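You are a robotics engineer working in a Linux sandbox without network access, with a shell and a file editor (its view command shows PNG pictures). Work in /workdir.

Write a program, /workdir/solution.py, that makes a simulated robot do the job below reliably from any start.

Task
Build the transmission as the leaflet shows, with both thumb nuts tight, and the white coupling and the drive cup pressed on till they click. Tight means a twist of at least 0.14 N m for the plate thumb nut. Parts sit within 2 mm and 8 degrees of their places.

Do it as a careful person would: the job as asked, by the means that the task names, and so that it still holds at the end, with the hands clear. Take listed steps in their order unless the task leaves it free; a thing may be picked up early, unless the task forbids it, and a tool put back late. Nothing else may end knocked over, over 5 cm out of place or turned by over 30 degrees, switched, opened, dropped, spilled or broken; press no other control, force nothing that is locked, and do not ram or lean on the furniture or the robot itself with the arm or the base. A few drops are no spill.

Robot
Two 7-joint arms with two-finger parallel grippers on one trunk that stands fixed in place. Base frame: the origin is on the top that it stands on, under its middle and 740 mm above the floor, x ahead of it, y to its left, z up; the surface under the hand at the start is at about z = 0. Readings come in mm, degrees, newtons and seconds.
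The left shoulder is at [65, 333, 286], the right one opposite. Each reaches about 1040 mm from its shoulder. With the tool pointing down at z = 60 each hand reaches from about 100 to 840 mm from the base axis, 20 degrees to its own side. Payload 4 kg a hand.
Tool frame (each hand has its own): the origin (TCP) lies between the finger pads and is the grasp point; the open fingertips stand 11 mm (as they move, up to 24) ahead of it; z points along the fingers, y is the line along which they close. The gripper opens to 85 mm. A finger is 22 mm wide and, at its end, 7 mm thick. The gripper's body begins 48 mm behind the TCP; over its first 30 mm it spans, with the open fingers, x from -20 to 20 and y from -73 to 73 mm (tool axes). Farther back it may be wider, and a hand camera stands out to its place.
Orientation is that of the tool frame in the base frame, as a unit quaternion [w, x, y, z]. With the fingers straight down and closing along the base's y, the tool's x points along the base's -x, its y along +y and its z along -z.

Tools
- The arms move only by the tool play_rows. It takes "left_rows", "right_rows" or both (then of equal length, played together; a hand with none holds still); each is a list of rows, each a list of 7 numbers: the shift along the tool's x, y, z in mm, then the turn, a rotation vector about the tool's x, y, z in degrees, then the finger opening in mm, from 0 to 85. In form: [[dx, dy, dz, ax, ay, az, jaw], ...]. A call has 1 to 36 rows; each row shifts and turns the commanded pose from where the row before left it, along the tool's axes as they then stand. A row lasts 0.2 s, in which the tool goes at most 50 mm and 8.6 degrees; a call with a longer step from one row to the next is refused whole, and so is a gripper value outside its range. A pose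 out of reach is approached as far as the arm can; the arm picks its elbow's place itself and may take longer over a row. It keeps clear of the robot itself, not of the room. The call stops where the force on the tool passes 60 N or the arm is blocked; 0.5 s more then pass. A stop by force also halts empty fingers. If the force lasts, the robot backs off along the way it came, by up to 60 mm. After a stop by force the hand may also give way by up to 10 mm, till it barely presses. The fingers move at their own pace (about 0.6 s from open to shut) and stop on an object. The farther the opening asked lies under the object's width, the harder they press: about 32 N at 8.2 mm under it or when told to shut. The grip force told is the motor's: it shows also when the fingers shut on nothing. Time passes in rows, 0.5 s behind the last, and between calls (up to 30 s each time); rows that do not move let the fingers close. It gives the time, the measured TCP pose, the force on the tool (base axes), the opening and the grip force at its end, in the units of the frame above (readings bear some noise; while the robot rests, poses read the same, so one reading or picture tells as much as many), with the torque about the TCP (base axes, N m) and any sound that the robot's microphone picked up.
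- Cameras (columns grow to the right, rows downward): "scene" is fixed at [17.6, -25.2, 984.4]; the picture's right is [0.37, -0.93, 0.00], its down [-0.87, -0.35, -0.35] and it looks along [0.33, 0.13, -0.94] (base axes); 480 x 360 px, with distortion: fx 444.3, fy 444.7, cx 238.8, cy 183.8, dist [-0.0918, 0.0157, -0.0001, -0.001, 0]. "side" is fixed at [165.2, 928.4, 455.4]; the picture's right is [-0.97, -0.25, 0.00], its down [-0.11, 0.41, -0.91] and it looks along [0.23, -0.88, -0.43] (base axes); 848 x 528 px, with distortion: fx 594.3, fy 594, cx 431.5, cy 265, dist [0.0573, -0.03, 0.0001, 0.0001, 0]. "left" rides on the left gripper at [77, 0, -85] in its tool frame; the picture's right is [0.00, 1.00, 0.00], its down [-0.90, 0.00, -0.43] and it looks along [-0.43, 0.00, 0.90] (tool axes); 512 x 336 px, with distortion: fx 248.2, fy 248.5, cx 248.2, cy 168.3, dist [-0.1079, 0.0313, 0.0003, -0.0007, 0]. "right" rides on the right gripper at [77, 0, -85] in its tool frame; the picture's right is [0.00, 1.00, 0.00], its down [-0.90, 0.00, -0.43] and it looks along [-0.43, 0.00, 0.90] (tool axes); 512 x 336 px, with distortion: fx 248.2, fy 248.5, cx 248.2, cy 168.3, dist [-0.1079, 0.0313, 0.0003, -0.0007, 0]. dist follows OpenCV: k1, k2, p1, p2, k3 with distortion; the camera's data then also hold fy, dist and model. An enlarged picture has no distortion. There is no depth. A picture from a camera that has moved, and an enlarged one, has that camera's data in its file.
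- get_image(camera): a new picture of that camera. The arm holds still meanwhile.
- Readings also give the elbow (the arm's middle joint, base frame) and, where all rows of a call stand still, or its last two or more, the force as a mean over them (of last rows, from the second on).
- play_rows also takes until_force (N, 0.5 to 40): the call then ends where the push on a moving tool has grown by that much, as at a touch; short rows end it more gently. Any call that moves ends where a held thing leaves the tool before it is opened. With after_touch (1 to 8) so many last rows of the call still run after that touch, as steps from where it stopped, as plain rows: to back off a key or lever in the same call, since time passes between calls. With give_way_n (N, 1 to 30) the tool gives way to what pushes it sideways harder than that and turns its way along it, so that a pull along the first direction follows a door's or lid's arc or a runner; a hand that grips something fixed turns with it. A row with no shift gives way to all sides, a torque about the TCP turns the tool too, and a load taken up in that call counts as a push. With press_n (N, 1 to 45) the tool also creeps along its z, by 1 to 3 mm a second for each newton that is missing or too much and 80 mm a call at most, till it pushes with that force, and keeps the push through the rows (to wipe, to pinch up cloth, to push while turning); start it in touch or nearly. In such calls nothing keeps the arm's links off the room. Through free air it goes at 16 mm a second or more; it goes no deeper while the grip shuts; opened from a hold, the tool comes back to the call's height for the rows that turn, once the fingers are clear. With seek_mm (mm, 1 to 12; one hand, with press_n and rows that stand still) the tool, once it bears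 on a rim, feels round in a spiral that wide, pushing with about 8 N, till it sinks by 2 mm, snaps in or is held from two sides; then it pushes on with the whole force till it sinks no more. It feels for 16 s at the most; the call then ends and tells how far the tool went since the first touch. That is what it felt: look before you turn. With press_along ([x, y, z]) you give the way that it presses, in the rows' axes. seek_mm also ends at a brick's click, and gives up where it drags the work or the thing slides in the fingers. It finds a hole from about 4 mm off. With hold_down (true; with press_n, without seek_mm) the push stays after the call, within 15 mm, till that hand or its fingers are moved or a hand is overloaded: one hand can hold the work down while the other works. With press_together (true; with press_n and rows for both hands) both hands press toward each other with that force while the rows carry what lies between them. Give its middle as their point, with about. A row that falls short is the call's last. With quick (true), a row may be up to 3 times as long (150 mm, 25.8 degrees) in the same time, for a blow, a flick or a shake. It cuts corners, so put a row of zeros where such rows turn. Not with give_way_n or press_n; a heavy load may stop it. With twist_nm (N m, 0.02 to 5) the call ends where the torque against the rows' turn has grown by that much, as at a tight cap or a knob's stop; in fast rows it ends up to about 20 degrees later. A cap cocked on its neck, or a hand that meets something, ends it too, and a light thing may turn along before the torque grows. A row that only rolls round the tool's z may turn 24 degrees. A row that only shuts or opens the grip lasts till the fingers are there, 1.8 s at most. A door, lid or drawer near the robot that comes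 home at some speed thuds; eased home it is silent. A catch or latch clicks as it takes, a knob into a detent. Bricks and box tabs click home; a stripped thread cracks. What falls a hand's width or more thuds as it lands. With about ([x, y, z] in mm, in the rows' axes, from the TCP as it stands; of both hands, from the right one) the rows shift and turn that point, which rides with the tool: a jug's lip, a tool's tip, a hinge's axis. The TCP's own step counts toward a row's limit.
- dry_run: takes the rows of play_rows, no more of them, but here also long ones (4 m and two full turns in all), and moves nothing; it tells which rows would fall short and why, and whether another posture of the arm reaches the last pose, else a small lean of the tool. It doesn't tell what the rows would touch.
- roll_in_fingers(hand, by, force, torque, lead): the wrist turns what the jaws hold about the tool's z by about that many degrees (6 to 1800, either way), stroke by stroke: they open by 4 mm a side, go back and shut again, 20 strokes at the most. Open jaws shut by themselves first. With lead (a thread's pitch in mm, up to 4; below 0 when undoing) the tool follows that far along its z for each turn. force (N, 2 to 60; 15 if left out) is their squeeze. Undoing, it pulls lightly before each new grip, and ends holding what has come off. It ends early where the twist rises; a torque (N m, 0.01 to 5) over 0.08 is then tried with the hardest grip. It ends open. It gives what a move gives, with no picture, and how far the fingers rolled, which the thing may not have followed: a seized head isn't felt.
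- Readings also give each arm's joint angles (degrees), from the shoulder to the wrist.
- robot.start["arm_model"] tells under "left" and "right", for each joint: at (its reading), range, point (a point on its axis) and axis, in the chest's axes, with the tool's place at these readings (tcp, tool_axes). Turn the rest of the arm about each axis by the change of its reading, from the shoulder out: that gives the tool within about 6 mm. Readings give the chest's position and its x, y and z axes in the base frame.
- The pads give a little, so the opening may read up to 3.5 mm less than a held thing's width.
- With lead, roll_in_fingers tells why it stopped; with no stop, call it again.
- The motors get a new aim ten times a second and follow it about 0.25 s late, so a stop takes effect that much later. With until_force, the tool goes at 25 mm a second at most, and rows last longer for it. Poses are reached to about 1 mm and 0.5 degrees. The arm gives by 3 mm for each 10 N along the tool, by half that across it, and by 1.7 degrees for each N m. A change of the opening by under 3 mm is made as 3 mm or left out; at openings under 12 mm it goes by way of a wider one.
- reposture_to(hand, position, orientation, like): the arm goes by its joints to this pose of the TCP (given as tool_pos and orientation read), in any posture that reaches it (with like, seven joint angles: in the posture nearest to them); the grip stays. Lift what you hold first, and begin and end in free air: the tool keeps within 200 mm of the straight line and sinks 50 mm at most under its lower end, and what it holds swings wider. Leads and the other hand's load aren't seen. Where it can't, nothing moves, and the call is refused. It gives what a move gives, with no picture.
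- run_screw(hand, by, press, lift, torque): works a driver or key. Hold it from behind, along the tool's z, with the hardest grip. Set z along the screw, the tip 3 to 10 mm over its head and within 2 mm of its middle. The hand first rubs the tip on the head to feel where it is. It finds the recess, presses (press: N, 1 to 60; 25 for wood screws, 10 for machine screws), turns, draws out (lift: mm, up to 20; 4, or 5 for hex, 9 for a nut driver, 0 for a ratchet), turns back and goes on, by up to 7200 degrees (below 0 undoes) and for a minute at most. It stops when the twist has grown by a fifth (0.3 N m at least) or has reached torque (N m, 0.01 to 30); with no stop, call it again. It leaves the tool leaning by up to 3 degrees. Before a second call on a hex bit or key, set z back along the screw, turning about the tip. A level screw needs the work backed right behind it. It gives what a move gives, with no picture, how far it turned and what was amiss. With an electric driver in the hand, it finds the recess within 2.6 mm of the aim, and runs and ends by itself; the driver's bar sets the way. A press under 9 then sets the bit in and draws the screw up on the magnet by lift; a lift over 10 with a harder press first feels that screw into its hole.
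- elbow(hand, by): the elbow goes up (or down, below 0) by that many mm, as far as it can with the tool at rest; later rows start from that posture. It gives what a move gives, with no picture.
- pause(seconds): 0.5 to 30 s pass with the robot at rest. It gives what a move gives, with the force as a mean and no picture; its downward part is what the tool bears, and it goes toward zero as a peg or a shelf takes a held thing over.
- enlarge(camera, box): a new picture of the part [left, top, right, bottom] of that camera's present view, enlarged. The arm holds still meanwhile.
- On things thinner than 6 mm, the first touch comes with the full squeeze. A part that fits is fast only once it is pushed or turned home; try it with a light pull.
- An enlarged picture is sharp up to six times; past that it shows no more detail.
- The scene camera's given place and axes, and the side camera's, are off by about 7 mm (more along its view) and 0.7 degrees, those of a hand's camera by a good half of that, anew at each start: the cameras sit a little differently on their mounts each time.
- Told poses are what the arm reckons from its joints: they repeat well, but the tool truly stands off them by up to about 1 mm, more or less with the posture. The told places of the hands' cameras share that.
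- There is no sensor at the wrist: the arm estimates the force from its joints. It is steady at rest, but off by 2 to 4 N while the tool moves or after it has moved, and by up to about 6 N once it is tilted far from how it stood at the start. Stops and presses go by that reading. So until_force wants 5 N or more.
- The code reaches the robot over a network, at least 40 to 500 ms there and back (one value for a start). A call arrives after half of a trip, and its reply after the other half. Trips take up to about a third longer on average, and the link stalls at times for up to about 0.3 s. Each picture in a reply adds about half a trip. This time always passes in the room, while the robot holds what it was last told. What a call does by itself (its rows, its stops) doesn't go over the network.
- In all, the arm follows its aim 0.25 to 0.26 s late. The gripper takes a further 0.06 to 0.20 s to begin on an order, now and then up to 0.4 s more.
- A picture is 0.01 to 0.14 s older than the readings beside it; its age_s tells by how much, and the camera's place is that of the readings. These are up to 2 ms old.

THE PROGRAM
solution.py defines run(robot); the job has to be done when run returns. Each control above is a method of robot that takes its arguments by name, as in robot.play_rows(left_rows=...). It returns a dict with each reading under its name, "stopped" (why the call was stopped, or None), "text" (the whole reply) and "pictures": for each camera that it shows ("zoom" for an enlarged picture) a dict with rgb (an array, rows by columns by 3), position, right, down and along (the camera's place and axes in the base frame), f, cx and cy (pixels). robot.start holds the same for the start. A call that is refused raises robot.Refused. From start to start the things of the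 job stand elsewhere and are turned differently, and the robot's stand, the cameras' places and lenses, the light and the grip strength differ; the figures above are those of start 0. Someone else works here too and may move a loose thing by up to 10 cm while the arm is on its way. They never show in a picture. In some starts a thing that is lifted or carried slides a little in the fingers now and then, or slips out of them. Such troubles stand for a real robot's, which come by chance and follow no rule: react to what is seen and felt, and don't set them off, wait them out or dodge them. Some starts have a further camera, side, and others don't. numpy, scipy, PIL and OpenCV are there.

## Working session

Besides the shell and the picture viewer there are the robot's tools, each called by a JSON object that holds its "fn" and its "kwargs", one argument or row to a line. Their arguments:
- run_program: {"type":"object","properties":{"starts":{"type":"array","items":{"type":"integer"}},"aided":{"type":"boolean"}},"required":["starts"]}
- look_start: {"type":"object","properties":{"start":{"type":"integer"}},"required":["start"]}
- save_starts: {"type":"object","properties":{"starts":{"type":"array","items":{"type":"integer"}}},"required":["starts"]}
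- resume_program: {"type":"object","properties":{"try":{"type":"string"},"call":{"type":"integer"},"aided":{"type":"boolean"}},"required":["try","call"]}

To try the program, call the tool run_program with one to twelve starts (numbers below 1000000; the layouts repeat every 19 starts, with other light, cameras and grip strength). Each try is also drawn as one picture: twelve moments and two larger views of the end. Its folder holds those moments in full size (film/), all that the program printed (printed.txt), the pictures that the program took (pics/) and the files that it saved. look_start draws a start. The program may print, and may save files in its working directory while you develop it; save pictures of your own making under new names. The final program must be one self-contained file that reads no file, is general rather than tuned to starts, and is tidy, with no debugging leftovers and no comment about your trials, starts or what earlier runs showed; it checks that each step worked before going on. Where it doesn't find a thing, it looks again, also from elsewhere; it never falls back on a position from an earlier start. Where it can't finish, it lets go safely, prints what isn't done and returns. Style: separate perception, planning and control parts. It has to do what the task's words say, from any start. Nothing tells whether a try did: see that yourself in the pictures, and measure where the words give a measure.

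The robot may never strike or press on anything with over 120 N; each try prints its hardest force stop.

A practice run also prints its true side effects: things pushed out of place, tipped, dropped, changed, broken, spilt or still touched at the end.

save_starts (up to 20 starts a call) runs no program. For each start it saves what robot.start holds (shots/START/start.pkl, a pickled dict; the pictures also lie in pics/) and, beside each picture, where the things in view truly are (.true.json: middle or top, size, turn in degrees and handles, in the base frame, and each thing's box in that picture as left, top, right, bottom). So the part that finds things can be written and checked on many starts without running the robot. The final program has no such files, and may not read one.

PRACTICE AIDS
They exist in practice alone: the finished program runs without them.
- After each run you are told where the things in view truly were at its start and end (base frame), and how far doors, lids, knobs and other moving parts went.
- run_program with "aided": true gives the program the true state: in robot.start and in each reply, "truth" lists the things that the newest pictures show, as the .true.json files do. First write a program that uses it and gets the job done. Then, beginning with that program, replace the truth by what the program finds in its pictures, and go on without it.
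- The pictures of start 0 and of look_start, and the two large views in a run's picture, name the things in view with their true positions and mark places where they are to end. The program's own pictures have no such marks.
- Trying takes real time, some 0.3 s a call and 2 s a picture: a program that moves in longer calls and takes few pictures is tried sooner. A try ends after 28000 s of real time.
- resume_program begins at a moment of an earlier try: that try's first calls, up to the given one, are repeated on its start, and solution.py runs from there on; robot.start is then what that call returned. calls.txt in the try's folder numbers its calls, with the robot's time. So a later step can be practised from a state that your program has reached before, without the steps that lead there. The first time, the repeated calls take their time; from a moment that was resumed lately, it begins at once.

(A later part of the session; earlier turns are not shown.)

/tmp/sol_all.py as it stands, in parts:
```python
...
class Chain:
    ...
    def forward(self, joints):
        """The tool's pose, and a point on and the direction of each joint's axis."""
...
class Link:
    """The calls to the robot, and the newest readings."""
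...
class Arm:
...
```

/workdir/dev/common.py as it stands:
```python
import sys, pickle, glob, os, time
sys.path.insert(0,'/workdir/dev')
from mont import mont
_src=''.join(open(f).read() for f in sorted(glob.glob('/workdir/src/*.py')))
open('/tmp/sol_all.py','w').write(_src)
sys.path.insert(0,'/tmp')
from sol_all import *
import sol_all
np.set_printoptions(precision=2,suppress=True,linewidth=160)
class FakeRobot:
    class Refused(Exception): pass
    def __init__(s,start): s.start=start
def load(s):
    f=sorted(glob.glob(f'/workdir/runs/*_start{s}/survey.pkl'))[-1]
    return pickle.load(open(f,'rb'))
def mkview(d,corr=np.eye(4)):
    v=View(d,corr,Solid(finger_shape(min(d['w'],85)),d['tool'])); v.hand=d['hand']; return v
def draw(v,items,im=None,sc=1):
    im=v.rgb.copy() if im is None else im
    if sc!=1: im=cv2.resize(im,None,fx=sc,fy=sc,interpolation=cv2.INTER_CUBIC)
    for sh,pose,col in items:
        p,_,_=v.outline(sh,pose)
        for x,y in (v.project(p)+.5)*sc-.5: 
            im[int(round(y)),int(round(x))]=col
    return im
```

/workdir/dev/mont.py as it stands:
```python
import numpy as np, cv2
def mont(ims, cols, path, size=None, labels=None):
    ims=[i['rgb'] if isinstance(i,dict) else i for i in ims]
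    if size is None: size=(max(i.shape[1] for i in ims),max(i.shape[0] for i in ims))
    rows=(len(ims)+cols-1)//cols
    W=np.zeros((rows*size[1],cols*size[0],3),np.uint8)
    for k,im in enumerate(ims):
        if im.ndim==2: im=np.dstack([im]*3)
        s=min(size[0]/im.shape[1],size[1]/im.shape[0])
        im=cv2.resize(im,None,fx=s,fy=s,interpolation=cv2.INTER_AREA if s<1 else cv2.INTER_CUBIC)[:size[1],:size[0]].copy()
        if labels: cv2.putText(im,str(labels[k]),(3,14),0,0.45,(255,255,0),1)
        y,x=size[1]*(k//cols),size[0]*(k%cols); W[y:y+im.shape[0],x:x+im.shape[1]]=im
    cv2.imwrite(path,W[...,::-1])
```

{"fn": "run_program", "kwargs": {
  "starts": [21,22,23,25,26,27,28,29,31,32,33,34],
  "aided": true
}}

```text
start 21: the program ran to its end; ended at 146 s after 71 calls; force stops 0; side effects: none; picture: runs/010_start21/film.png
truly, at the start (base frame, mm): transmission base middle [284.0, 24.0, 35.0], turned -99.0 degrees; sealed bearing middle [246.0, 325.0, 18.0], turned -90.0 degrees; sealed bearing middle [246.0, 269.0, 18.0], turned -90.0 degrees; sealed bearing middle [246.0, 213.0, 18.0], turned -90.0 degrees; sealed bearing middle [194.0, 325.0, 18.0], turned -90.0 degrees; sealed bearing middle [194.0, 269.0, 18.0], turned -90.0 degrees; sealed bearing middle [194.0, 213.0, 18.0], turned -90.0 degrees; small gear middle [233.0, 398.0, 28.0], turned 37.0 degrees; idler gear middle [466.0, 284.0, 24.0], turned 146.0 degrees; large gear middle [67.0, 173.0, 28.0], turned 155.0 degrees; pillar sleeve middle [137.0, 136.0, 16.0], turned -19.0 degrees; pillar sleeve middle [306.0, 358.0, 23.0], turned 95.0 degrees; upper plate middle [348.0, -201.0, 19.0], turned -90.0 degrees; plate thumb nut middle [187.0, -60.0,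 7.0], turned 127.0 degrees; plate thumb nut middle [174.0, -261.0, 14.0], turned 14.0 degrees; motor coupling middle [397.0, -11.0, 8.0], turned -34.0 degrees
truly, at the end (base frame, mm): transmission base middle [284.0, 24.0, 35.0], turned -99.0 degrees; sealed bearing middle [246.0, 325.0, 18.0], turned -90.0 degrees; sealed bearing middle [246.0, 269.0, 18.0], turned -90.0 degrees; sealed bearing middle [246.0, 213.0, 18.0], turned -90.0 degrees; sealed bearing middle [194.0, 325.0, 18.0], turned -90.0 degrees; sealed bearing middle [194.0, 269.0, 18.0], turned -90.0 degrees; sealed bearing middle [194.0, 213.0, 18.0], turned -90.0 degrees; small gear middle [233.0, 398.0, 28.0], turned 37.0 degrees; idler gear middle [466.0, 284.0, 24.0], turned 146.0 degrees; large gear middle [67.0, 173.0, 28.0], turned 155.0 degrees; pillar sleeve middle [137.0, 136.0, 16.0], turned -19.0 degrees; pillar sleeve middle [306.0, 358.0, 23.0], turned 95.0 degrees; upper plate middle [348.0, -201.0, 19.0], turned -90.0 degrees; plate thumb nut middle [187.0, -60.0, 7.0], turned 127.0 degrees; plate thumb nut middle [174.0, -261.0, 14.0], turned 14.0 degrees; motor coupling middle [397.0, -11.0, 8.0], turned -34.0 degrees

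start 22: the program ran to its end; ended at 152 s after 71 calls; force stops 1, the hardest at 60 N; side effects: none; picture: runs/010_start22/film.png
truly, at the start (base frame, mm): transmission base middle [304.0, 121.0, 35.0], turned -86.0 degrees; sealed bearing middle [219.0, 408.0, 18.0], turned -89.0 degrees; sealed bearing middle [219.0, 352.0, 18.0], turned -89.0 degrees; sealed bearing middle [220.0, 296.0, 18.0], turned -89.0 degrees; sealed bearing middle [167.0, 407.0, 18.0], turned -89.0 degrees; sealed bearing middle [168.0, 351.0, 18.0], turned -89.0 degrees; sealed bearing middle [168.0, 295.0, 18.0], turned -89.0 degrees; small gear middle [129.0, 275.0, 35.0], turned -55.0 degrees; idler gear middle [312.0, 430.0, 31.0], turned -34.0 degrees; large gear middle [269.0, 491.0, 28.0], turned -10.0 degrees; pillar sleeve middle [395.0, 150.0, 16.0], turned 175.0 degrees; pillar sleeve middle [236.0, 234.0, 8.0], turned -178.0 degrees; upper plate middle [348.0, -101.0, 19.0], turned -90.0 degrees; plate thumb nut middle [263.0, -37.0, 14.0], turned -102.0 degrees; plate thumb nut middle [162.0, -191.0, 14.0], turned -146.0 degrees; motor coupling middle [223.0, 212.0, 8.0], turned 100.0 degrees
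truly, at the end (base frame, mm): transmission base middle [304.0, 121.0, 35.0], turned -86.0 degrees; sealed bearing middle [219.0, 408.0, 18.0], turned -89.0 degrees; sealed bearing middle [219.0, 352.0, 18.0], turned -89.0 degrees; sealed bearing middle [220.0, 296.0, 18.0], turned -89.0 degrees; sealed bearing middle [167.0, 407.0, 18.0], turned -89.0 degrees; sealed bearing middle [168.0, 351.0, 18.0], turned -89.0 degrees; sealed bearing middle [168.0, 295.0, 18.0], turned -89.0 degrees; small gear middle [129.0, 275.0, 35.0], turned -55.0 degrees; idler gear middle [312.0, 430.0, 31.0], turned -34.0 degrees; large gear middle [269.0, 491.0, 28.0], turned -10.0 degrees; pillar sleeve middle [395.0, 150.0, 16.0], turned 175.0 degrees; pillar sleeve middle [236.0, 234.0, 8.0], turned -178.0 degrees; upper plate middle [348.0, -101.0, 19.0], turned -90.0 degrees; plate thumb nut middle [263.0, -37.0, 14.0], turned -102.0 degrees; plate thumb nut middle [162.0, -191.0, 14.0], turned -146.0 degrees; motor coupling middle [223.0, 212.0, 8.0], turned 100.0 degrees
stopped (right hand): the force on the tool passed its limit at 60 N (the readings are from after the stop); the commanded pose is now the measured one

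start 23: the program ran to its end; ended at 152 s after 71 calls; force stops 0; side effects: none; picture: runs/010_start23/film.png
truly, at the start (base frame, mm): transmission base middle [283.0, 25.0, 35.0], turned -97.0 degrees; sealed bearing middle [246.0, 325.0, 18.0], turned -90.0 degrees; sealed bearing middle [246.0, 269.0, 18.0], turned -90.0 degrees; sealed bearing middle [246.0, 213.0, 18.0], turned -90.0 degrees; sealed bearing middle [194.0, 325.0, 18.0], turned -90.0 degrees; sealed bearing middle [194.0, 269.0, 18.0], turned -90.0 degrees; sealed bearing middle [194.0, 213.0, 18.0], turned -90.0 degrees; small gear middle [155.0, 77.0, 28.0], turned -36.0 degrees; idler gear middle [195.0, 419.0, 24.0], turned -93.0 degrees; large gear middle [333.0, 237.0, 35.0], turned 96.0 degrees; pillar sleeve middle [118.0, 123.0, 16.0], turned 43.0 degrees; pillar sleeve middle [507.0, 298.0, 16.0], turned 128.0 degrees; upper plate middle [348.0, -201.0, 19.0], turned -90.0 degrees; plate thumb nut middle [225.0, -292.0, 14.0], turned -27.0 degrees; plate thumb nut middle [236.0, -230.0, 14.0], turned 178.0 degrees; motor coupling middle [380.0, -36.0, 8.0], turned -107.0 degrees
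truly, at the end (base frame, mm): transmission base middle [283.0, 25.0, 35.0], turned -97.0 degrees; sealed bearing middle [246.0, 325.0, 18.0], turned -90.0 degrees; sealed bearing middle [246.0, 269.0, 18.0], turned -90.0 degrees; sealed bearing middle [246.0, 213.0, 18.0], turned -90.0 degrees; sealed bearing middle [194.0, 325.0, 18.0], turned -90.0 degrees; sealed bearing middle [194.0, 269.0, 18.0], turned -90.0 degrees; sealed bearing middle [194.0, 213.0, 18.0], turned -90.0 degrees; small gear middle [155.0, 77.0, 28.0], turned -36.0 degrees; idler gear middle [195.0, 419.0, 24.0], turned -93.0 degrees; large gear middle [333.0, 237.0, 35.0], turned 96.0 degrees; pillar sleeve middle [118.0, 123.0, 16.0], turned 43.0 degrees; pillar sleeve middle [507.0, 298.0, 16.0], turned 128.0 degrees; upper plate middle [348.0, -201.0, 19.0], turned -90.0 degrees; plate thumb nut middle [225.0, -292.0, 14.0], turned -27.0 degrees; plate thumb nut middle [236.0, -230.0, 14.0], turned 178.0 degrees; motor coupling middle [380.0, -36.0, 8.0], turned -107.0 degrees

start 25: the program ran to its end; ended at 145 s after 71 calls; force stops 0; side effects: none; picture: runs/010_start25/film.png
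truly, at the start (base frame, mm): transmission base middle [316.0, 44.0, 35.0], turned -82.0 degrees; sealed bearing middle [296.0, 325.0, 18.0], turned -90.0 degrees; sealed bearing middle [296.0, 269.0, 18.0], turned -90.0 degrees; sealed bearing middle [296.0, 213.0, 18.0], turned -90.0 degrees; sealed bearing middle [244.0, 325.0, 18.0], turned -90.0 degrees; sealed bearing middle [244.0, 269.0, 18.0], turned -90.0 degrees; sealed bearing middle [244.0, 213.0, 18.0], turned -90.0 degrees; small gear middle [98.0, 213.0, 28.0], turned -15.0 degrees; idler gear middle [521.0, 329.0, 24.0], turned 58.0 degrees; large gear middle [189.0, 2.0, 28.0], turned -19.0 degrees; pillar sleeve middle [383.0, 345.0, 23.0], turned 16.0 degrees; pillar sleeve middle [227.0, 99.0, 16.0], turned -179.0 degrees; upper plate middle [398.0, -201.0, 19.0], turned -90.0 degrees; plate thumb nut middle [520.0, -203.0, 7.0], turned 70.0 degrees; plate thumb nut middle [135.0, -74.0, 7.0], turned -59.0 degrees; motor coupling middle [415.0, -34.0, 8.0], turned -179.0 degrees
truly, at the end (base frame, mm): transmission base middle [316.0, 44.0, 35.0], turned -82.0 degrees; sealed bearing middle [296.0, 325.0, 18.0], turned -90.0 degrees; sealed bearing middle [296.0, 269.0, 18.0], turned -90.0 degrees; sealed bearing middle [296.0, 213.0, 18.0], turned -90.0 degrees; sealed bearing middle [244.0, 325.0, 18.0], turned -90.0 degrees; sealed bearing middle [244.0, 269.0, 18.0], turned -90.0 degrees; sealed bearing middle [244.0, 213.0, 18.0], turned -90.0 degrees; small gear middle [98.0, 213.0, 28.0], turned -15.0 degrees; idler gear middle [521.0, 329.0, 24.0], turned 58.0 degrees; large gear middle [189.0, 2.0, 28.0], turned -19.0 degrees; pillar sleeve middle [383.0, 345.0, 23.0], turned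 16.0 degrees; pillar sleeve middle [227.0, 99.0, 16.0], turned -179.0 degrees; upper plate middle [398.0, -201.0, 19.0], turned -90.0 degrees; plate thumb nut middle [520.0, -203.0, 7.0], turned 70.0 degrees; plate thumb nut middle [135.0, -74.0, 7.0], turned -59.0 degrees; motor coupling middle [415.0, -34.0, 8.0], turned -179.0 degrees

start 26: the program ran to its end; ended at 147 s after 71 calls; force stops 0; side effects: none; picture: runs/010_start26/film.png
truly, at the start (base frame, mm): transmission base middle [284.0, -80.0, 35.0], turned -90.0 degrees; sealed bearing middle [246.0, 225.0, 18.0], turned -90.0 degrees; sealed bearing middle [246.0, 169.0, 18.0], turned -90.0 degrees; sealed bearing middle [246.0, 113.0, 18.0], turned -90.0 degrees; sealed bearing middle [194.0, 225.0, 18.0], turned -90.0 degrees; sealed bearing middle [194.0, 169.0, 18.0], turned -90.0 degrees; sealed bearing middle [194.0, 113.0, 18.0], turned -90.0 degrees; small gear middle [431.0, 176.0, 28.0], turned -42.0 degrees; idler gear middle [186.0, 3.0, 24.0], turned -135.0 degrees; large gear middle [102.0, 100.0, 28.0], turned 33.0 degrees; pillar sleeve middle [363.0, 92.0, 23.0], turned -75.0 degrees; pillar sleeve middle [62.0, 233.0, 16.0], turned 103.0 degrees; upper plate middle [348.0, -301.0, 19.0], turned -90.0 degrees; plate thumb nut middle [185.0, -153.0, 7.0], turned -38.0 degrees; plate thumb nut middle [396.0, -121.0, 7.0], turned 12.0 degrees; motor coupling middle [103.0, -222.0, 8.0], turned -16.0 degrees
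truly, at the end (base frame, mm): transmission base middle [284.0, -80.0, 35.0], turned -90.0 degrees; sealed bearing middle [246.0, 225.0, 18.0], turned -90.0 degrees; sealed bearing middle [246.0, 169.0, 18.0], turned -90.0 degrees; sealed bearing middle [246.0, 113.0, 18.0], turned -90.0 degrees; sealed bearing middle [194.0, 225.0, 18.0], turned -90.0 degrees; sealed bearing middle [194.0, 169.0, 18.0], turned -90.0 degrees; sealed bearing middle [194.0, 113.0, 18.0], turned -90.0 degrees; small gear middle [431.0, 176.0, 28.0], turned -42.0 degrees; idler gear middle [186.0, 3.0, 24.0], turned -135.0 degrees; large gear middle [102.0, 100.0, 28.0], turned 33.0 degrees; pillar sleeve middle [363.0, 92.0, 23.0], turned -75.0 degrees; pillar sleeve middle [62.0, 233.0, 16.0], turned 103.0 degrees; upper plate middle [348.0, -301.0, 19.0], turned -90.0 degrees; plate thumb nut middle [185.0, -153.0, 7.0], turned -38.0 degrees; plate thumb nut middle [396.0, -121.0, 7.0], turned 12.0 degrees; motor coupling middle [103.0, -222.0, 8.0], turned -16.0 degrees

start 27: the program ran to its end; ended at 160 s after 71 calls; force stops 0; side effects: none; picture: runs/010_start27/film.png
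truly, at the start (base frame, mm): transmission base middle [288.0, 34.0, 35.0], turned -90.0 degrees; sealed bearing middle [246.0, 325.0, 18.0], turned -90.0 degrees; sealed bearing middle [246.0, 269.0, 18.0], turned -90.0 degrees; sealed bearing middle [246.0, 213.0, 18.0], turned -90.0 degrees; sealed bearing middle [194.0, 325.0, 18.0], turned -90.0 degrees; sealed bearing middle [194.0, 269.0, 18.0], turned -90.0 degrees; sealed bearing middle [194.0, 213.0, 18.0], turned -90.0 degrees; small gear middle [439.0, 327.0, 28.0], turned 67.0 degrees; idler gear middle [340.0, 229.0, 31.0], turned -127.0 degrees; large gear middle [147.0, 91.0, 28.0], turned -153.0 degrees; pillar sleeve middle [245.0, 403.0, 8.0], turned 4.0 degrees; pillar sleeve middle [205.0, 132.0, 16.0], turned -134.0 degrees; upper plate middle [348.0, -201.0, 19.0], turned -90.0 degrees; plate thumb nut middle [405.0, 1.0, 7.0], turned -54.0 degrees; plate thumb nut middle [142.0, 1.0, 7.0], turned -84.0 degrees; motor coupling middle [269.0, -117.0, 15.0], turned 69.0 degrees
truly, at the end (base frame, mm): transmission base middle [288.0, 34.0, 35.0], turned -90.0 degrees; sealed bearing middle [246.0, 325.0, 18.0], turned -90.0 degrees; sealed bearing middle [246.0, 269.0, 18.0], turned -90.0 degrees; sealed bearing middle [246.0, 213.0, 18.0], turned -90.0 degrees; sealed bearing middle [194.0, 325.0, 18.0], turned -90.0 degrees; sealed bearing middle [194.0, 269.0, 18.0], turned -90.0 degrees; sealed bearing middle [194.0, 213.0, 18.0], turned -90.0 degrees; small gear middle [439.0, 327.0, 28.0], turned 67.0 degrees; idler gear middle [340.0, 229.0, 31.0], turned -127.0 degrees; large gear middle [147.0, 91.0, 28.0], turned -153.0 degrees; pillar sleeve middle [245.0, 403.0, 8.0],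 turned 4.0 degrees; pillar sleeve middle [205.0, 132.0, 16.0], turned -134.0 degrees; upper plate middle [348.0, -201.0, 19.0], turned -90.0 degrees; plate thumb nut middle [405.0, 1.0, 7.0], turned -54.0 degrees; plate thumb nut middle [142.0, 1.0, 7.0], turned -84.0 degrees; motor coupling middle [269.0, -117.0, 15.0], turned 69.0 degrees

start 28: the program ran to its end; ended at 150 s after 71 calls; force stops 0; side effects: none; picture: runs/010_start28/film.png
truly, at the start (base frame, mm): transmission base middle [341.0, 0.0, 35.0], turned -89.0 degrees; sealed bearing middle [280.0, 286.0, 18.0], turned -88.0 degrees; sealed bearing middle [281.0, 231.0, 18.0], turned -88.0 degrees; sealed bearing middle [283.0, 175.0, 18.0], turned -88.0 degrees; sealed bearing middle [228.0, 285.0, 18.0], turned -88.0 degrees; sealed bearing middle [229.0, 229.0, 18.0], turned -88.0 degrees; sealed bearing middle [231.0, 173.0, 18.0], turned -88.0 degrees; small gear middle [212.0, 140.0, 18.0], turned 92.0 degrees; idler gear middle [198.0, -75.0, 24.0], turned -56.0 degrees; large gear middle [241.0, 40.0, 28.0], turned 102.0 degrees; pillar sleeve middle [261.0, 326.0, 23.0], turned 87.0 degrees; pillar sleeve middle [316.0, 175.0, 23.0], turned 92.0 degrees; upper plate middle [399.0, -237.0, 19.0], turned -88.0 degrees; plate thumb nut middle [447.0, -32.0, 7.0], turned 72.0 degrees; plate thumb nut middle [137.0, -159.0, 7.0], turned 123.0 degrees; motor coupling middle [82.0, -214.0, 8.0], turned -8.0 degrees
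truly, at the end (base frame, mm): transmission base middle [341.0, 0.0, 35.0], turned -89.0 degrees; sealed bearing middle [280.0, 286.0, 18.0], turned -88.0 degrees; sealed bearing middle [281.0, 231.0, 18.0], turned -88.0 degrees; sealed bearing middle [283.0, 175.0, 18.0], turned -88.0 degrees; sealed bearing middle [228.0, 285.0, 18.0], turned -88.0 degrees; sealed bearing middle [229.0, 229.0, 18.0], turned -88.0 degrees; sealed bearing middle [231.0, 173.0, 18.0], turned -88.0 degrees; small gear middle [212.0, 140.0, 18.0], turned 92.0 degrees; idler gear middle [198.0, -75.0, 24.0], turned -56.0 degrees; large gear middle [241.0, 40.0, 28.0], turned 102.0 degrees; pillar sleeve middle [261.0, 326.0, 23.0], turned 87.0 degrees; pillar sleeve middle [316.0, 175.0, 23.0], turned 92.0 degrees; upper plate middle [399.0, -237.0, 19.0], turned -88.0 degrees; plate thumb nut middle [447.0, -32.0, 7.0], turned 72.0 degrees; plate thumb nut middle [137.0, -159.0, 7.0], turned 123.0 degrees; motor coupling middle [82.0, -214.0, 8.0], turned -8.0 degrees

start 29: the program ran to its end; ended at 150 s after 71 calls; force stops 0; side effects: none; picture: runs/010_start29/film.png
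truly, at the start (base frame, mm): transmission base middle [338.0, 34.0, 35.0], turned -90.0 degrees; sealed bearing middle [296.0, 325.0, 18.0], turned -90.0 degrees; sealed bearing middle [296.0, 269.0, 18.0], turned -90.0 degrees; sealed bearing middle [296.0, 213.0, 18.0], turned -90.0 degrees; sealed bearing middle [244.0, 325.0, 18.0], turned -90.0 degrees; sealed bearing middle [244.0, 269.0, 18.0], turned -90.0 degrees; sealed bearing middle [244.0, 213.0, 18.0], turned -90.0 degrees; small gear middle [455.0, -14.0, 28.0], turned 92.0 degrees; idler gear middle [214.0, 381.0, 24.0], turned -100.0 degrees; large gear middle [215.0, -17.0, 28.0], turned 4.0 degrees; pillar sleeve middle [262.0, 135.0, 16.0], turned 23.0 degrees; pillar sleeve middle [302.0, 408.0, 8.0], turned -180.0 degrees; upper plate middle [394.0, -194.0, 19.0], turned -94.0 degrees; plate thumb nut middle [410.0, 114.0, 7.0], turned 60.0 degrees; plate thumb nut middle [233.0, 85.0, 7.0], turned 10.0 degrees; motor coupling middle [198.0, -268.0, 15.0], turned -166.0 degrees
truly, at the end (base frame, mm): transmission base middle [338.0, 34.0, 35.0], turned -90.0 degrees; sealed bearing middle [296.0, 325.0, 18.0], turned -90.0 degrees; sealed bearing middle [296.0, 269.0, 18.0], turned -90.0 degrees; sealed bearing middle [296.0, 213.0, 18.0], turned -90.0 degrees; sealed bearing middle [244.0, 325.0, 18.0], turned -90.0 degrees; sealed bearing middle [244.0, 269.0, 18.0], turned -90.0 degrees; sealed bearing middle [244.0, 213.0, 18.0], turned -90.0 degrees; small gear middle [455.0, -14.0, 28.0], turned 92.0 degrees; idler gear middle [214.0, 381.0, 24.0], turned -100.0 degrees; large gear middle [215.0, -17.0, 28.0], turned 4.0 degrees; pillar sleeve middle [262.0, 135.0, 16.0],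 turned 23.0 degrees; pillar sleeve middle [302.0, 408.0, 8.0], turned -180.0 degrees; upper plate middle [394.0, -194.0, 19.0], turned -94.0 degrees; plate thumb nut middle [410.0, 114.0, 7.0], turned 60.0 degrees; plate thumb nut middle [233.0, 85.0, 7.0], turned 10.0 degrees; motor coupling middle [198.0, -268.0, 15.0], turned -166.0 degrees

start 31: the program ran to its end; ended at 146 s after 71 calls; force stops 0; side effects: none; picture: runs/010_start31/film.png
truly, at the start (base frame, mm): transmission base middle [293.0, -49.0, 35.0], turned -90.0 degrees; sealed bearing middle [246.0, 225.0, 18.0], turned -90.0 degrees; sealed bearing middle [246.0, 169.0, 18.0], turned -90.0 degrees; sealed bearing middle [246.0, 113.0, 18.0], turned -90.0 degrees; sealed bearing middle [194.0, 225.0, 18.0], turned -90.0 degrees; sealed bearing middle [194.0, 169.0, 18.0], turned -90.0 degrees; sealed bearing middle [194.0, 113.0, 18.0], turned -90.0 degrees; small gear middle [489.0, 270.0, 28.0], turned -70.0 degrees; idler gear middle [46.0, 227.0, 24.0], turned -66.0 degrees; large gear middle [465.0, 203.0, 28.0], turned 179.0 degrees; pillar sleeve middle [147.0, -19.0, 16.0], turned -98.0 degrees; pillar sleeve middle [160.0, 129.0, 23.0], turned 79.0 degrees; upper plate middle [337.0, -289.0, 19.0], turned -86.0 degrees; plate thumb nut middle [184.0, -273.0, 14.0], turned 17.0 degrees; plate thumb nut middle [122.0, -143.0, 7.0], turned 27.0 degrees; motor coupling middle [464.0, -321.0, 8.0], turned 89.0 degrees
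truly, at the end (base frame, mm): transmission base middle [293.0, -49.0, 35.0], turned -90.0 degrees; sealed bearing middle [246.0, 225.0, 18.0], turned -90.0 degrees; sealed bearing middle [246.0, 169.0, 18.0], turned -90.0 degrees; sealed bearing middle [246.0, 113.0, 18.0], turned -90.0 degrees; sealed bearing middle [194.0, 225.0, 18.0], turned -90.0 degrees; sealed bearing middle [194.0, 169.0, 18.0], turned -90.0 degrees; sealed bearing middle [194.0, 113.0, 18.0], turned -90.0 degrees; small gear middle [489.0, 270.0, 28.0], turned -70.0 degrees; idler gear middle [46.0, 227.0, 24.0], turned -66.0 degrees; large gear middle [465.0, 203.0, 28.0], turned 179.0 degrees; pillar sleeve middle [147.0, -19.0, 16.0], turned -98.0 degrees; pillar sleeve middle [160.0, 129.0, 23.0], turned 79.0 degrees; upper plate middle [337.0, -289.0, 19.0], turned -86.0 degrees; plate thumb nut middle [184.0, -273.0, 14.0], turned 17.0 degrees; plate thumb nut middle [122.0, -143.0, 7.0], turned 27.0 degrees; motor coupling middle [464.0, -321.0, 8.0], turned 89.0 degrees

start 32: the program ran to its end; ended at 178 s after 71 calls; force stops 0; side effects: none; picture: runs/010_start32/film.png
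truly, at the start (base frame, mm): transmission base middle [323.0, 90.0, 35.0], turned -104.0 degrees; sealed bearing middle [296.0, 375.0, 18.0], turned -90.0 degrees; sealed bearing middle [296.0, 319.0, 18.0], turned -90.0 degrees; sealed bearing middle [296.0, 263.0, 18.0], turned -90.0 degrees; sealed bearing middle [244.0, 375.0, 18.0], turned -90.0 degrees; sealed bearing middle [244.0, 319.0, 18.0], turned -90.0 degrees; sealed bearing middle [244.0, 263.0, 18.0], turned -90.0 degrees; small gear middle [193.0, 179.0, 28.0], turned 175.0 degrees; idler gear middle [226.0, 478.0, 24.0], turned 172.0 degrees; large gear middle [539.0, 353.0, 28.0], turned -6.0 degrees; pillar sleeve middle [183.0, 279.0, 8.0], turned 93.0 degrees; pillar sleeve middle [420.0, 20.0, 16.0], turned -46.0 degrees; upper plate middle [400.0, -150.0, 19.0], turned -90.0 degrees; plate thumb nut middle [164.0, -271.0, 7.0], turned 43.0 degrees; plate thumb nut middle [120.0, -236.0, 7.0], turned 4.0 degrees; motor coupling middle [250.0, -184.0, 15.0], turned -121.0 degrees
truly, at the end (base frame, mm): transmission base middle [323.0, 90.0, 35.0], turned -104.0 degrees; sealed bearing middle [296.0, 375.0, 18.0], turned -90.0 degrees; sealed bearing middle [296.0, 319.0, 18.0], turned -90.0 degrees; sealed bearing middle [296.0, 263.0, 18.0], turned -90.0 degrees; sealed bearing middle [244.0, 375.0, 18.0], turned -90.0 degrees; sealed bearing middle [244.0, 319.0, 18.0], turned -90.0 degrees; sealed bearing middle [244.0, 263.0, 18.0], turned -90.0 degrees; small gear middle [193.0, 179.0, 28.0], turned 175.0 degrees; idler gear middle [226.0, 478.0, 24.0], turned 172.0 degrees; large gear middle [539.0, 353.0, 28.0], turned -6.0 degrees; pillar sleeve middle [183.0, 279.0, 8.0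], turned 93.0 degrees; pillar sleeve middle [420.0, 20.0, 16.0], turned -46.0 degrees; upper plate middle [400.0, -150.0, 19.0], turned -90.0 degrees; plate thumb nut middle [164.0, -271.0, 7.0], turned 43.0 degrees; plate thumb nut middle [120.0, -236.0, 7.0], turned 4.0 degrees; motor coupling middle [250.0, -184.0, 15.0], turned -121.0 degrees

start 33: the program ran to its end; ended at 162 s after 71 calls; force stops 0; side effects: none; picture: runs/010_start33/film.png
truly, at the start (base frame, mm): transmission base middle [365.0, -114.0, 35.0], turned -83.0 degrees; sealed bearing middle [296.0, 175.0, 18.0], turned -90.0 degrees; sealed bearing middle [296.0, 119.0, 18.0], turned -90.0 degrees; sealed bearing middle [296.0, 63.0, 18.0], turned -90.0 degrees; sealed bearing middle [244.0, 175.0, 18.0], turned -90.0 degrees; sealed bearing middle [244.0, 119.0, 18.0], turned -90.0 degrees; sealed bearing middle [244.0, 63.0, 18.0], turned -90.0 degrees; small gear middle [331.0, 24.0, 35.0], turned -109.0 degrees; idler gear middle [250.0, 260.0, 24.0], turned 82.0 degrees; large gear middle [91.0, 141.0, 28.0], turned -53.0 degrees; pillar sleeve middle [511.0, 236.0, 16.0], turned -91.0 degrees; pillar sleeve middle [397.0, 207.0, 23.0], turned -84.0 degrees; upper plate middle [398.0, -351.0, 19.0], turned -90.0 degrees; plate thumb nut middle [194.0, -89.0, 7.0], turned -64.0 degrees; plate thumb nut middle [201.0, -185.0, 7.0], turned 85.0 degrees; motor coupling middle [204.0, -418.0, 15.0], turned 23.0 degrees
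truly, at the end (base frame, mm): transmission base middle [365.0, -114.0, 35.0], turned -83.0 degrees; sealed bearing middle [296.0, 175.0, 18.0], turned -90.0 degrees; sealed bearing middle [296.0, 119.0, 18.0], turned -90.0 degrees; sealed bearing middle [296.0, 63.0, 18.0], turned -90.0 degrees; sealed bearing middle [244.0, 175.0, 18.0], turned -90.0 degrees; sealed bearing middle [244.0, 119.0, 18.0], turned -90.0 degrees; sealed bearing middle [244.0, 63.0, 18.0], turned -90.0 degrees; small gear middle [331.0, 24.0, 35.0], turned -109.0 degrees; idler gear middle [250.0, 260.0, 24.0], turned 82.0 degrees; large gear middle [91.0, 141.0, 28.0], turned -53.0 degrees; pillar sleeve middle [511.0, 236.0, 16.0], turned -91.0 degrees; pillar sleeve middle [397.0, 207.0, 23.0], turned -84.0 degrees; upper plate middle [398.0, -351.0, 19.0], turned -90.0 degrees; plate thumb nut middle [194.0, -89.0, 7.0], turned -64.0 degrees; plate thumb nut middle [201.0, -185.0, 7.0], turned 85.0 degrees; motor coupling middle [204.0, -418.0, 15.0], turned 23.0 degrees

start 34: the program ran to its end; ended at 148 s after 71 calls; force stops 0; side effects: none; picture: runs/010_start34/film.png
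truly, at the start (base frame, mm): transmission base middle [328.0, -12.0, 35.0], turned -102.0 degrees; sealed bearing middle [296.0, 275.0, 18.0], turned -90.0 degrees; sealed bearing middle [296.0, 219.0, 18.0], turned -90.0 degrees; sealed bearing middle [296.0, 163.0, 18.0], turned -90.0 degrees; sealed bearing middle [244.0, 275.0, 18.0], turned -90.0 degrees; sealed bearing middle [244.0, 219.0, 18.0], turned -90.0 degrees; sealed bearing middle [244.0, 163.0, 18.0], turned -90.0 degrees; small gear middle [419.0, 346.0, 28.0], turned 162.0 degrees; idler gear middle [507.0, 295.0, 24.0], turned 178.0 degrees; large gear middle [160.0, 240.0, 28.0], turned 55.0 degrees; pillar sleeve middle [360.0, 138.0, 23.0], turned 114.0 degrees; pillar sleeve middle [241.0, 122.0, 23.0], turned 69.0 degrees; upper plate middle [398.0, -251.0, 19.0], turned -90.0 degrees; plate thumb nut middle [276.0, -163.0, 14.0], turned 78.0 degrees; plate thumb nut middle [289.0, -219.0, 14.0], turned 16.0 degrees; motor coupling middle [245.0, -302.0, 15.0], turned -143.0 degrees
truly, at the end (base frame, mm): transmission base middle [328.0, -12.0, 35.0], turned -102.0 degrees; sealed bearing middle [296.0, 275.0, 18.0], turned -90.0 degrees; sealed bearing middle [296.0, 219.0, 18.0], turned -90.0 degrees; sealed bearing middle [296.0, 163.0, 18.0], turned -90.0 degrees; sealed bearing middle [244.0, 275.0, 18.0], turned -90.0 degrees; sealed bearing middle [244.0, 219.0, 18.0], turned -90.0 degrees; sealed bearing middle [244.0, 163.0, 18.0], turned -90.0 degrees; small gear middle [419.0, 346.0, 28.0], turned 162.0 degrees; idler gear middle [507.0, 295.0, 24.0], turned 178.0 degrees; large gear middle [160.0, 240.0, 28.0], turned 55.0 degrees; pillar sleeve middle [360.0, 138.0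, 23.0], turned 114.0 degrees; pillar sleeve middle [241.0, 122.0, 23.0], turned 69.0 degrees; upper plate middle [398.0, -251.0, 19.0], turned -90.0 degrees; plate thumb nut middle [276.0, -163.0, 14.0], turned 78.0 degrees; plate thumb nut middle [289.0, -219.0, 14.0], turned 16.0 degrees; motor coupling middle [245.0, -302.0, 15.0], turned -143.0 degrees
```

{"fn": "run_program", "kwargs": {
  "starts": [35,36,37],
  "aided": true
}}

```text
start 35: the program ran to its end; ended at 161 s after 71 calls; force stops 0; side effects: none; picture: runs/011_start35/film.png
truly, at the start (base frame, mm): transmission base middle [322.0, -64.0, 35.0], turned -103.0 degrees; sealed bearing middle [296.0, 225.0, 18.0], turned -90.0 degrees; sealed bearing middle [296.0, 169.0, 18.0], turned -90.0 degrees; sealed bearing middle [296.0, 113.0, 18.0], turned -90.0 degrees; sealed bearing middle [244.0, 225.0, 18.0], turned -90.0 degrees; sealed bearing middle [244.0, 169.0, 18.0], turned -90.0 degrees; sealed bearing middle [244.0, 113.0, 18.0], turned -90.0 degrees; small gear middle [224.0, 71.0, 35.0], turned -58.0 degrees; idler gear middle [437.0, 203.0, 31.0], turned -11.0 degrees; large gear middle [527.0, 214.0, 28.0], turned -71.0 degrees; pillar sleeve middle [67.0, 79.0, 16.0], turned 42.0 degrees; pillar sleeve middle [176.0, -170.0, 16.0], turned 162.0 degrees; upper plate middle [398.0, -301.0, 19.0], turned -90.0 degrees; plate thumb nut middle [251.0, -354.0, 14.0], turned -114.0 degrees; plate thumb nut middle [221.0, -283.0, 14.0], turned 103.0 degrees; motor coupling middle [349.0, -206.0, 15.0], turned 174.0 degrees
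truly, at the end (base frame, mm): transmission base middle [322.0, -64.0, 35.0], turned -103.0 degrees; sealed bearing middle [296.0, 225.0, 18.0], turned -90.0 degrees; sealed bearing middle [296.0, 169.0, 18.0], turned -90.0 degrees; sealed bearing middle [296.0, 113.0, 18.0], turned -90.0 degrees; sealed bearing middle [244.0, 225.0, 18.0], turned -90.0 degrees; sealed bearing middle [244.0, 169.0, 18.0], turned -90.0 degrees; sealed bearing middle [244.0, 113.0, 18.0], turned -90.0 degrees; small gear middle [224.0, 71.0, 35.0], turned -58.0 degrees; idler gear middle [437.0, 203.0, 31.0], turned -11.0 degrees; large gear middle [527.0, 214.0, 28.0], turned -71.0 degrees; pillar sleeve middle [67.0, 79.0, 16.0], turned 42.0 degrees; pillar sleeve middle [176.0, -170.0, 16.0], turned 162.0 degrees; upper plate middle [398.0, -301.0, 19.0], turned -90.0 degrees; plate thumb nut middle [251.0, -354.0, 14.0], turned -114.0 degrees; plate thumb nut middle [221.0, -283.0, 14.0], turned 103.0 degrees; motor coupling middle [349.0, -206.0, 15.0], turned 174.0 degrees

start 36: the program ran to its end; ended at 163 s after 71 calls; force stops 0; side effects: none; picture: runs/011_start36/film.png
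truly, at the start (base frame, mm): transmission base middle [334.0, -8.0, 35.0], turned -80.0 degrees; sealed bearing middle [296.0, 275.0, 18.0], turned -90.0 degrees; sealed bearing middle [296.0, 219.0, 18.0], turned -90.0 degrees; sealed bearing middle [296.0, 163.0, 18.0], turned -90.0 degrees; sealed bearing middle [244.0, 275.0, 18.0], turned -90.0 degrees; sealed bearing middle [244.0, 219.0, 18.0], turned -90.0 degrees; sealed bearing middle [244.0, 163.0, 18.0], turned -90.0 degrees; small gear middle [524.0, 352.0, 28.0], turned 135.0 degrees; idler gear middle [438.0, 143.0, 31.0], turned 87.0 degrees; large gear middle [314.0, 349.0, 28.0], turned 93.0 degrees; pillar sleeve middle [189.0, -48.0, 16.0], turned 56.0 degrees; pillar sleeve middle [444.0, -107.0, 16.0], turned -149.0 degrees; upper plate middle [398.0, -251.0, 19.0], turned -90.0 degrees; plate thumb nut middle [242.0, -53.0, 7.0], turned 24.0 degrees; plate thumb nut middle [34.0, -161.0, 7.0], turned -23.0 degrees; motor coupling middle [231.0, -314.0, 15.0], turned -57.0 degrees
truly, at the end (base frame, mm): transmission base middle [334.0, -8.0, 35.0], turned -80.0 degrees; sealed bearing middle [296.0, 275.0, 18.0], turned -90.0 degrees; sealed bearing middle [296.0, 219.0, 18.0], turned -90.0 degrees; sealed bearing middle [296.0, 163.0, 18.0], turned -90.0 degrees; sealed bearing middle [244.0, 275.0, 18.0], turned -90.0 degrees; sealed bearing middle [244.0, 219.0, 18.0], turned -90.0 degrees; sealed bearing middle [244.0, 163.0, 18.0], turned -90.0 degrees; small gear middle [524.0, 352.0, 28.0], turned 135.0 degrees; idler gear middle [438.0, 143.0, 31.0], turned 87.0 degrees; large gear middle [314.0, 349.0, 28.0], turned 93.0 degrees; pillar sleeve middle [189.0, -48.0, 16.0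], turned 56.0 degrees; pillar sleeve middle [444.0, -107.0, 16.0], turned -149.0 degrees; upper plate middle [398.0, -251.0, 19.0], turned -90.0 degrees; plate thumb nut middle [242.0, -53.0, 7.0], turned 24.0 degrees; plate thumb nut middle [34.0, -161.0, 7.0], turned -23.0 degrees; motor coupling middle [231.0, -314.0, 15.0], turned -57.0 degrees

start 37: the program ran to its end; ended at 157 s after 71 calls; force stops 0; side effects: none; picture: runs/011_start37/film.png
truly, at the start (base frame, mm): transmission base middle [299.0, 33.0, 35.0], turned -89.0 degrees; sealed bearing middle [246.0, 325.0, 18.0], turned -90.0 degrees; sealed bearing middle [246.0, 269.0, 18.0], turned -90.0 degrees; sealed bearing middle [246.0, 213.0, 18.0], turned -90.0 degrees; sealed bearing middle [194.0, 325.0, 18.0], turned -90.0 degrees; sealed bearing middle [194.0, 269.0, 18.0], turned -90.0 degrees; sealed bearing middle [194.0, 213.0, 18.0], turned -90.0 degrees; small gear middle [339.0, 384.0, 28.0], turned -23.0 degrees; idler gear middle [163.0, 142.0, 24.0], turned -175.0 degrees; large gear middle [177.0, 72.0, 28.0], turned -61.0 degrees; pillar sleeve middle [344.0, 260.0, 23.0], turned -8.0 degrees; pillar sleeve middle [442.0, 298.0, 16.0], turned 17.0 degrees; upper plate middle [348.0, -201.0, 19.0], turned -90.0 degrees; plate thumb nut middle [224.0, -316.0, 7.0], turned -154.0 degrees; plate thumb nut middle [177.0, -168.0, 14.0], turned -72.0 degrees; motor coupling middle [174.0, -285.0, 15.0], turned 179.0 degrees
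truly, at the end (base frame, mm): transmission base middle [299.0, 33.0, 35.0], turned -89.0 degrees; sealed bearing middle [246.0, 325.0, 18.0], turned -90.0 degrees; sealed bearing middle [246.0, 269.0, 18.0], turned -90.0 degrees; sealed bearing middle [246.0, 213.0, 18.0], turned -90.0 degrees; sealed bearing middle [194.0, 325.0, 18.0], turned -90.0 degrees; sealed bearing middle [194.0, 269.0, 18.0], turned -90.0 degrees; sealed bearing middle [194.0, 213.0, 18.0], turned -90.0 degrees; small gear middle [339.0, 384.0, 28.0], turned -23.0 degrees; idler gear middle [163.0, 142.0, 24.0], turned -175.0 degrees; large gear middle [177.0, 72.0, 28.0], turned -61.0 degrees; pillar sleeve middle [344.0, 260.0, 23.0], turned -8.0 degrees; pillar sleeve middle [442.0, 298.0, 16.0], turned 17.0 degrees; upper plate middle [348.0, -201.0, 19.0], turned -90.0 degrees; plate thumb nut middle [224.0, -316.0, 7.0], turned -154.0 degrees; plate thumb nut middle [177.0, -168.0, 14.0], turned -72.0 degrees; motor coupling middle [174.0, -285.0, 15.0], turned 179.0 degrees
```

```bash
cd /workdir/runs/010_start22; cut -c1-260 calls.txt | grep -v enlarge | head -40; python3 -c "
import pickle
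o=pickle.load(open('survey.pkl','rb')); s=o['start']; print(s['text'])"
```

```text
1 0.8 s play_rows
2 1.6 s play_rows
3 9.2 s reposture_to
4 20.6 s reposture_to
9 30.0 s reposture_to
14 34.0 s reposture_to
19 38.3 s reposture_to
24 42.5 s reposture_to
26 44.4 s reposture_to
28 46.1 s reposture_to
30 52.0 s reposture_to
32 61.9 s reposture_to
34 76.8 s reposture_to
36 78.4 s play_rows
37 86.7 s reposture_to
38 89.0 s reposture_to
43 96.1 s reposture_to
48 100.1 s reposture_to
53 104.5 s reposture_to
58 109.8 s reposture_to
60 111.2 s reposture_to
62 113.0 s reposture_to
64 118.5 s reposture_to
66 128.4 s reposture_to
68 143.3 s reposture_to
70 144.9 s play_rows
71 152.0 s reposture_to
t: 0.0
left_tool_pos: [407.4, 477.5, 294.7]
left_orientation: [0.002, 0.001, 1.0, 0.001]
left_ft_force: [0.0, 0.0, 0.0]
left_ft_torque: [0.0, 0.0, 0.0]
left_grip_width: 85.3
left_grasp_force: 0.1
left_joint angles: [19.5, 13.6, 53.7, 98.4, -11.4, 73.6, -143.2]
left_elbow: [161.0, 303.0, 694.0]
right_tool_pos: [450.9, 87.1, 301.7]
right_orientation: [0.0, 0.0, 1.0, -0.001]
right_ft_force: [0.0, 0.0, 0.0]
right_ft_torque: [0.0, 0.0, 0.0]
right_grip_width: 85.3
right_grasp_force: 0.1
right_joint angles: [49.2, 37.7, 5.6, 53.7, -3.4, 88.8, 135.3]
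right_elbow: [232.9, -137.9, 617.9]
chest position: [0.1, -0.0, 285.9]
chest axes: [[1.0, 0.0, 0.0], [0.0, 1.0, 0.0], [0.0, 0.0, 1.0]]
```

View /workdir/runs/010_start22/film.png

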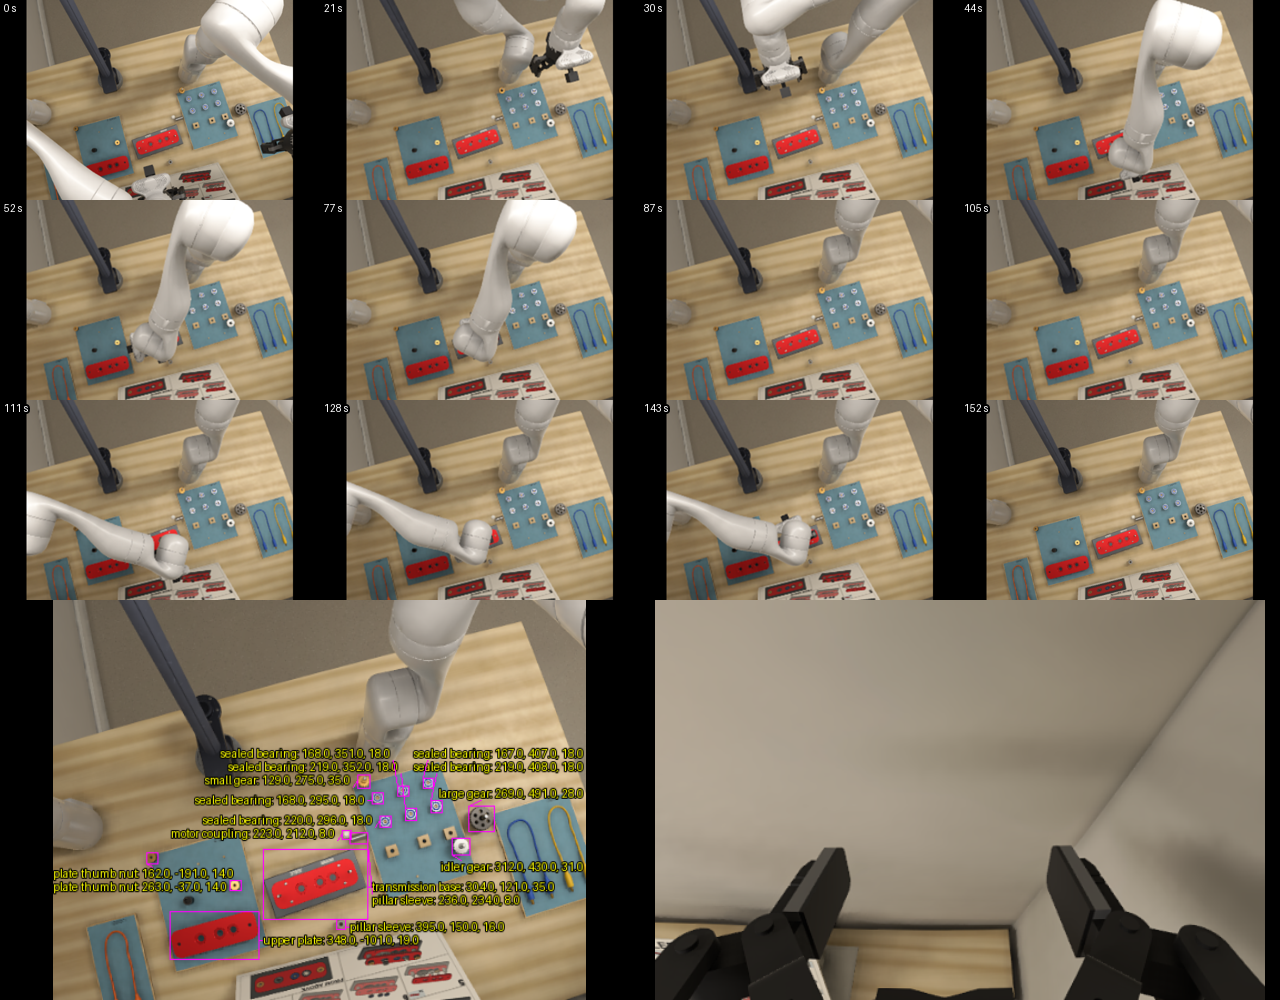

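```bash
cd /workdir/dev; python3 -c "
from common import *
o=load(22)
link=Link(FakeRobot(o['start'])); a=Arm(link,'right')
for i in (16,20,24,28):
    d=o['survey'][i]; print(d['q'],d['tool'][:3,3]); print(a.chain.forward(d['q'])[1].round())
for s in (0,1,5,11,21,22,23,25,26,27,28,29,31,32,33,34,35,36,37):
    st=load(s)['start']; print(s,np.round(st['pictures']['scene']['position']),np.round(st['pictures']['scene']['along'],2),np.round(st['pictures']['side']['position']) if 'side' in st['pictures'] else None, st['chest position'], st['left_tool_pos'], st['right_tool_pos'])
mont([o['survey'][i]['rgb'] for i in range(16,24)]+[p['rgb'] for p in o['start']['pictures'].values()],4,'/tmp/a.png',(450,293))
"; ls /workdir/runs/010_start22/film
```

```text
[-24.7 -17.7  -7.1  87.   -1.2  67.9  21. ] [ 423.  -428.9  569.4]
[[  60. -330.  158.]
 [  58. -335.  286.]
 [  -3. -314.  486.]
 [ -59. -281.  686.]
 [ 129. -333.  760.]
 [ 224. -362.  797.]
 [ 332. -398.  674.]]
[ 86.  -14.6  -3.9 117.6  12.4  77.3 -92.6] [ 123.7 -130.7  320.3]
[[  60. -330.  158.]
 [  65. -330.  286.]
 [  68. -384.  490.]
 [  58. -437.  693.]
 [  53. -233.  646.]
 [  54. -130.  622.]
 [  92. -131.  459.]]
[ 45.8   1.8   7.3 103.7   8.6  64.8 -41.4] [ 375.3 -130.6  320.4]
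[[  60. -330.  158.]
 [  64. -334.  286.]
 [  73. -333.  496.]
 [  74. -324.  706.]
 [ 227. -194.  651.]
 [ 307. -130.  622.]
 [ 344. -130.  459.]]
[-12.5  -7.    1.7 111.9  -3.4  62.6  15.5] [ 374.2 -391.   320.7]
[[  60. -330.  158.]
 [  59. -335.  286.]
 [  33. -336.  495.]
 [   9. -324.  704.]
 [ 206. -367.  650.]
 [ 305. -392.  623.]
 [ 343. -392.  460.]]
0 [ 18. -25. 984.] [ 0.33  0.13 -0.94] [165. 928. 455.] [0.0, -0.1, 285.7] [411.2, 355.6, 273.2] [375.5, -24.6, 342.4]
1 [  92.  -13. 1029.] [ 0.22  0.07 -0.97] [-240. -426.  682.] [-0.0, 0.1, 285.9] [489.0, 390.2, 281.9] [373.3, -47.2, 301.2]
5 [  27.  -13. 1028.] [ 0.25 -0.   -0.97] [264. 836. 424.] [-0.0, 0.0, 285.8] [535.9, 90.3, 287.6] [474.1, -266.6, 324.4]
11 [  -8.  112. 1006.] [ 0.31 -0.1  -0.95] [ 284. 1143.  659.] [-0.1, -0.1, 286.0] [435.9, 145.8, 247.3] [426.0, -171.9, 333.8]
21 [462. 597. 824.] [-0.26 -0.48 -0.84] [ -45.  -33. 1046.] [0.2, -0.0, 285.9] [459.1, 290.6, 312.3] [453.0, -77.8, 320.0]
22 [ 307.  134. 1037.] [-0.15  0.04 -0.99] [-89. 938. 374.] [0.1, -0.0, 285.9] [407.4, 477.5, 294.7] [450.9, 87.1, 301.7]
23 [-29. -84. 970.] [ 0.35  0.17 -0.92] [105. 856. 451.] [0.1, 0.0, 285.9] [461.6, 286.5, 289.3] [443.1, -120.4, 336.5]
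25 [  78.  227. 1020.] [ 0.24 -0.17 -0.96] [184. 893. 327.] [-0.2, -0.1, 285.8] [477.0, 259.2, 316.3] [439.3, -136.6, 326.9]
26 [ -86.  -61. 1002.] [ 0.42  0.01 -0.91] [171. 778. 316.] [-0.0, 0.1, 285.7] [537.4, 80.1, 340.4] [450.1, -392.3, 296.2]
27 [ -28.  -14. 1021.] [ 0.25  0.05 -0.97] [-29. 872. 417.] [0.1, -0.1, 285.8] [498.7, 338.3, 289.5] [441.7, -126.9, 306.6]
28 [  21. -127. 1001.] [ 0.28  0.12 -0.95] [365. 796. 484.] [0.2, -0.2, 285.9] [434.7, 149.7, 314.3] [476.0, -262.1, 267.9]
29 [ -56. -130.  986.] [ 0.35  0.18 -0.92] [172. 927. 354.] [-0.0, -0.0, 286.0] [433.3, 154.2, 248.8] [439.7, -135.3, 294.6]
31 [-79. -23. 982.] [ 0.37 -0.02 -0.93] [182. 770. 451.] [0.0, 0.1, 285.8] [364.3, 95.3, 339.7] [464.0, -283.6, 247.2]
32 [  11.  -10. 1014.] [ 0.34  0.11 -0.93] [-96. 873. 376.] [0.1, -0.0, 285.9] [434.2, 400.9, 298.9] [455.9, -58.5, 247.4]
33 [-346.  398.  753.] [ 0.64 -0.39 -0.66] [184. 823. 340.] [0.1, 0.0, 286.0] [542.8, 23.8, 302.6] [431.1, -435.2, 255.8]
34 [  -2. -122. 1032.] [ 0.27  0.19 -0.94] [-28. 795. 509.] [0.2, 0.0, 285.8] [407.6, 212.8, 285.1] [435.0, -150.2, 284.0]
35 [  42. -112.  983.] [ 0.3   0.07 -0.95] [220. 736. 387.] [-0.1, 0.0, 285.8] [420.4, 187.3, 305.1] [472.7, -268.2, 267.5]
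36 [-50. -86. 996.] [ 0.34  0.11 -0.93] [420. 835. 478.] [-0.0, -0.0, 285.6] [478.0, 258.7, 253.9] [438.2, -137.8, 321.2]
37 [  35.  -61. 1009.] [ 0.26  0.12 -0.96] [152. 857. 383.] [-0.0, -0.1, 285.8] [479.5, 256.1, 280.9] [434.9, -149.8, 283.6]
00_0s.png
01_21s.png
02_30s.png
03_44s.png
04_52s.png
05_77s.png
06_87s.png
07_105s.png
08_111s.png
09_128s.png
10_143s.png
11_152s.png
```

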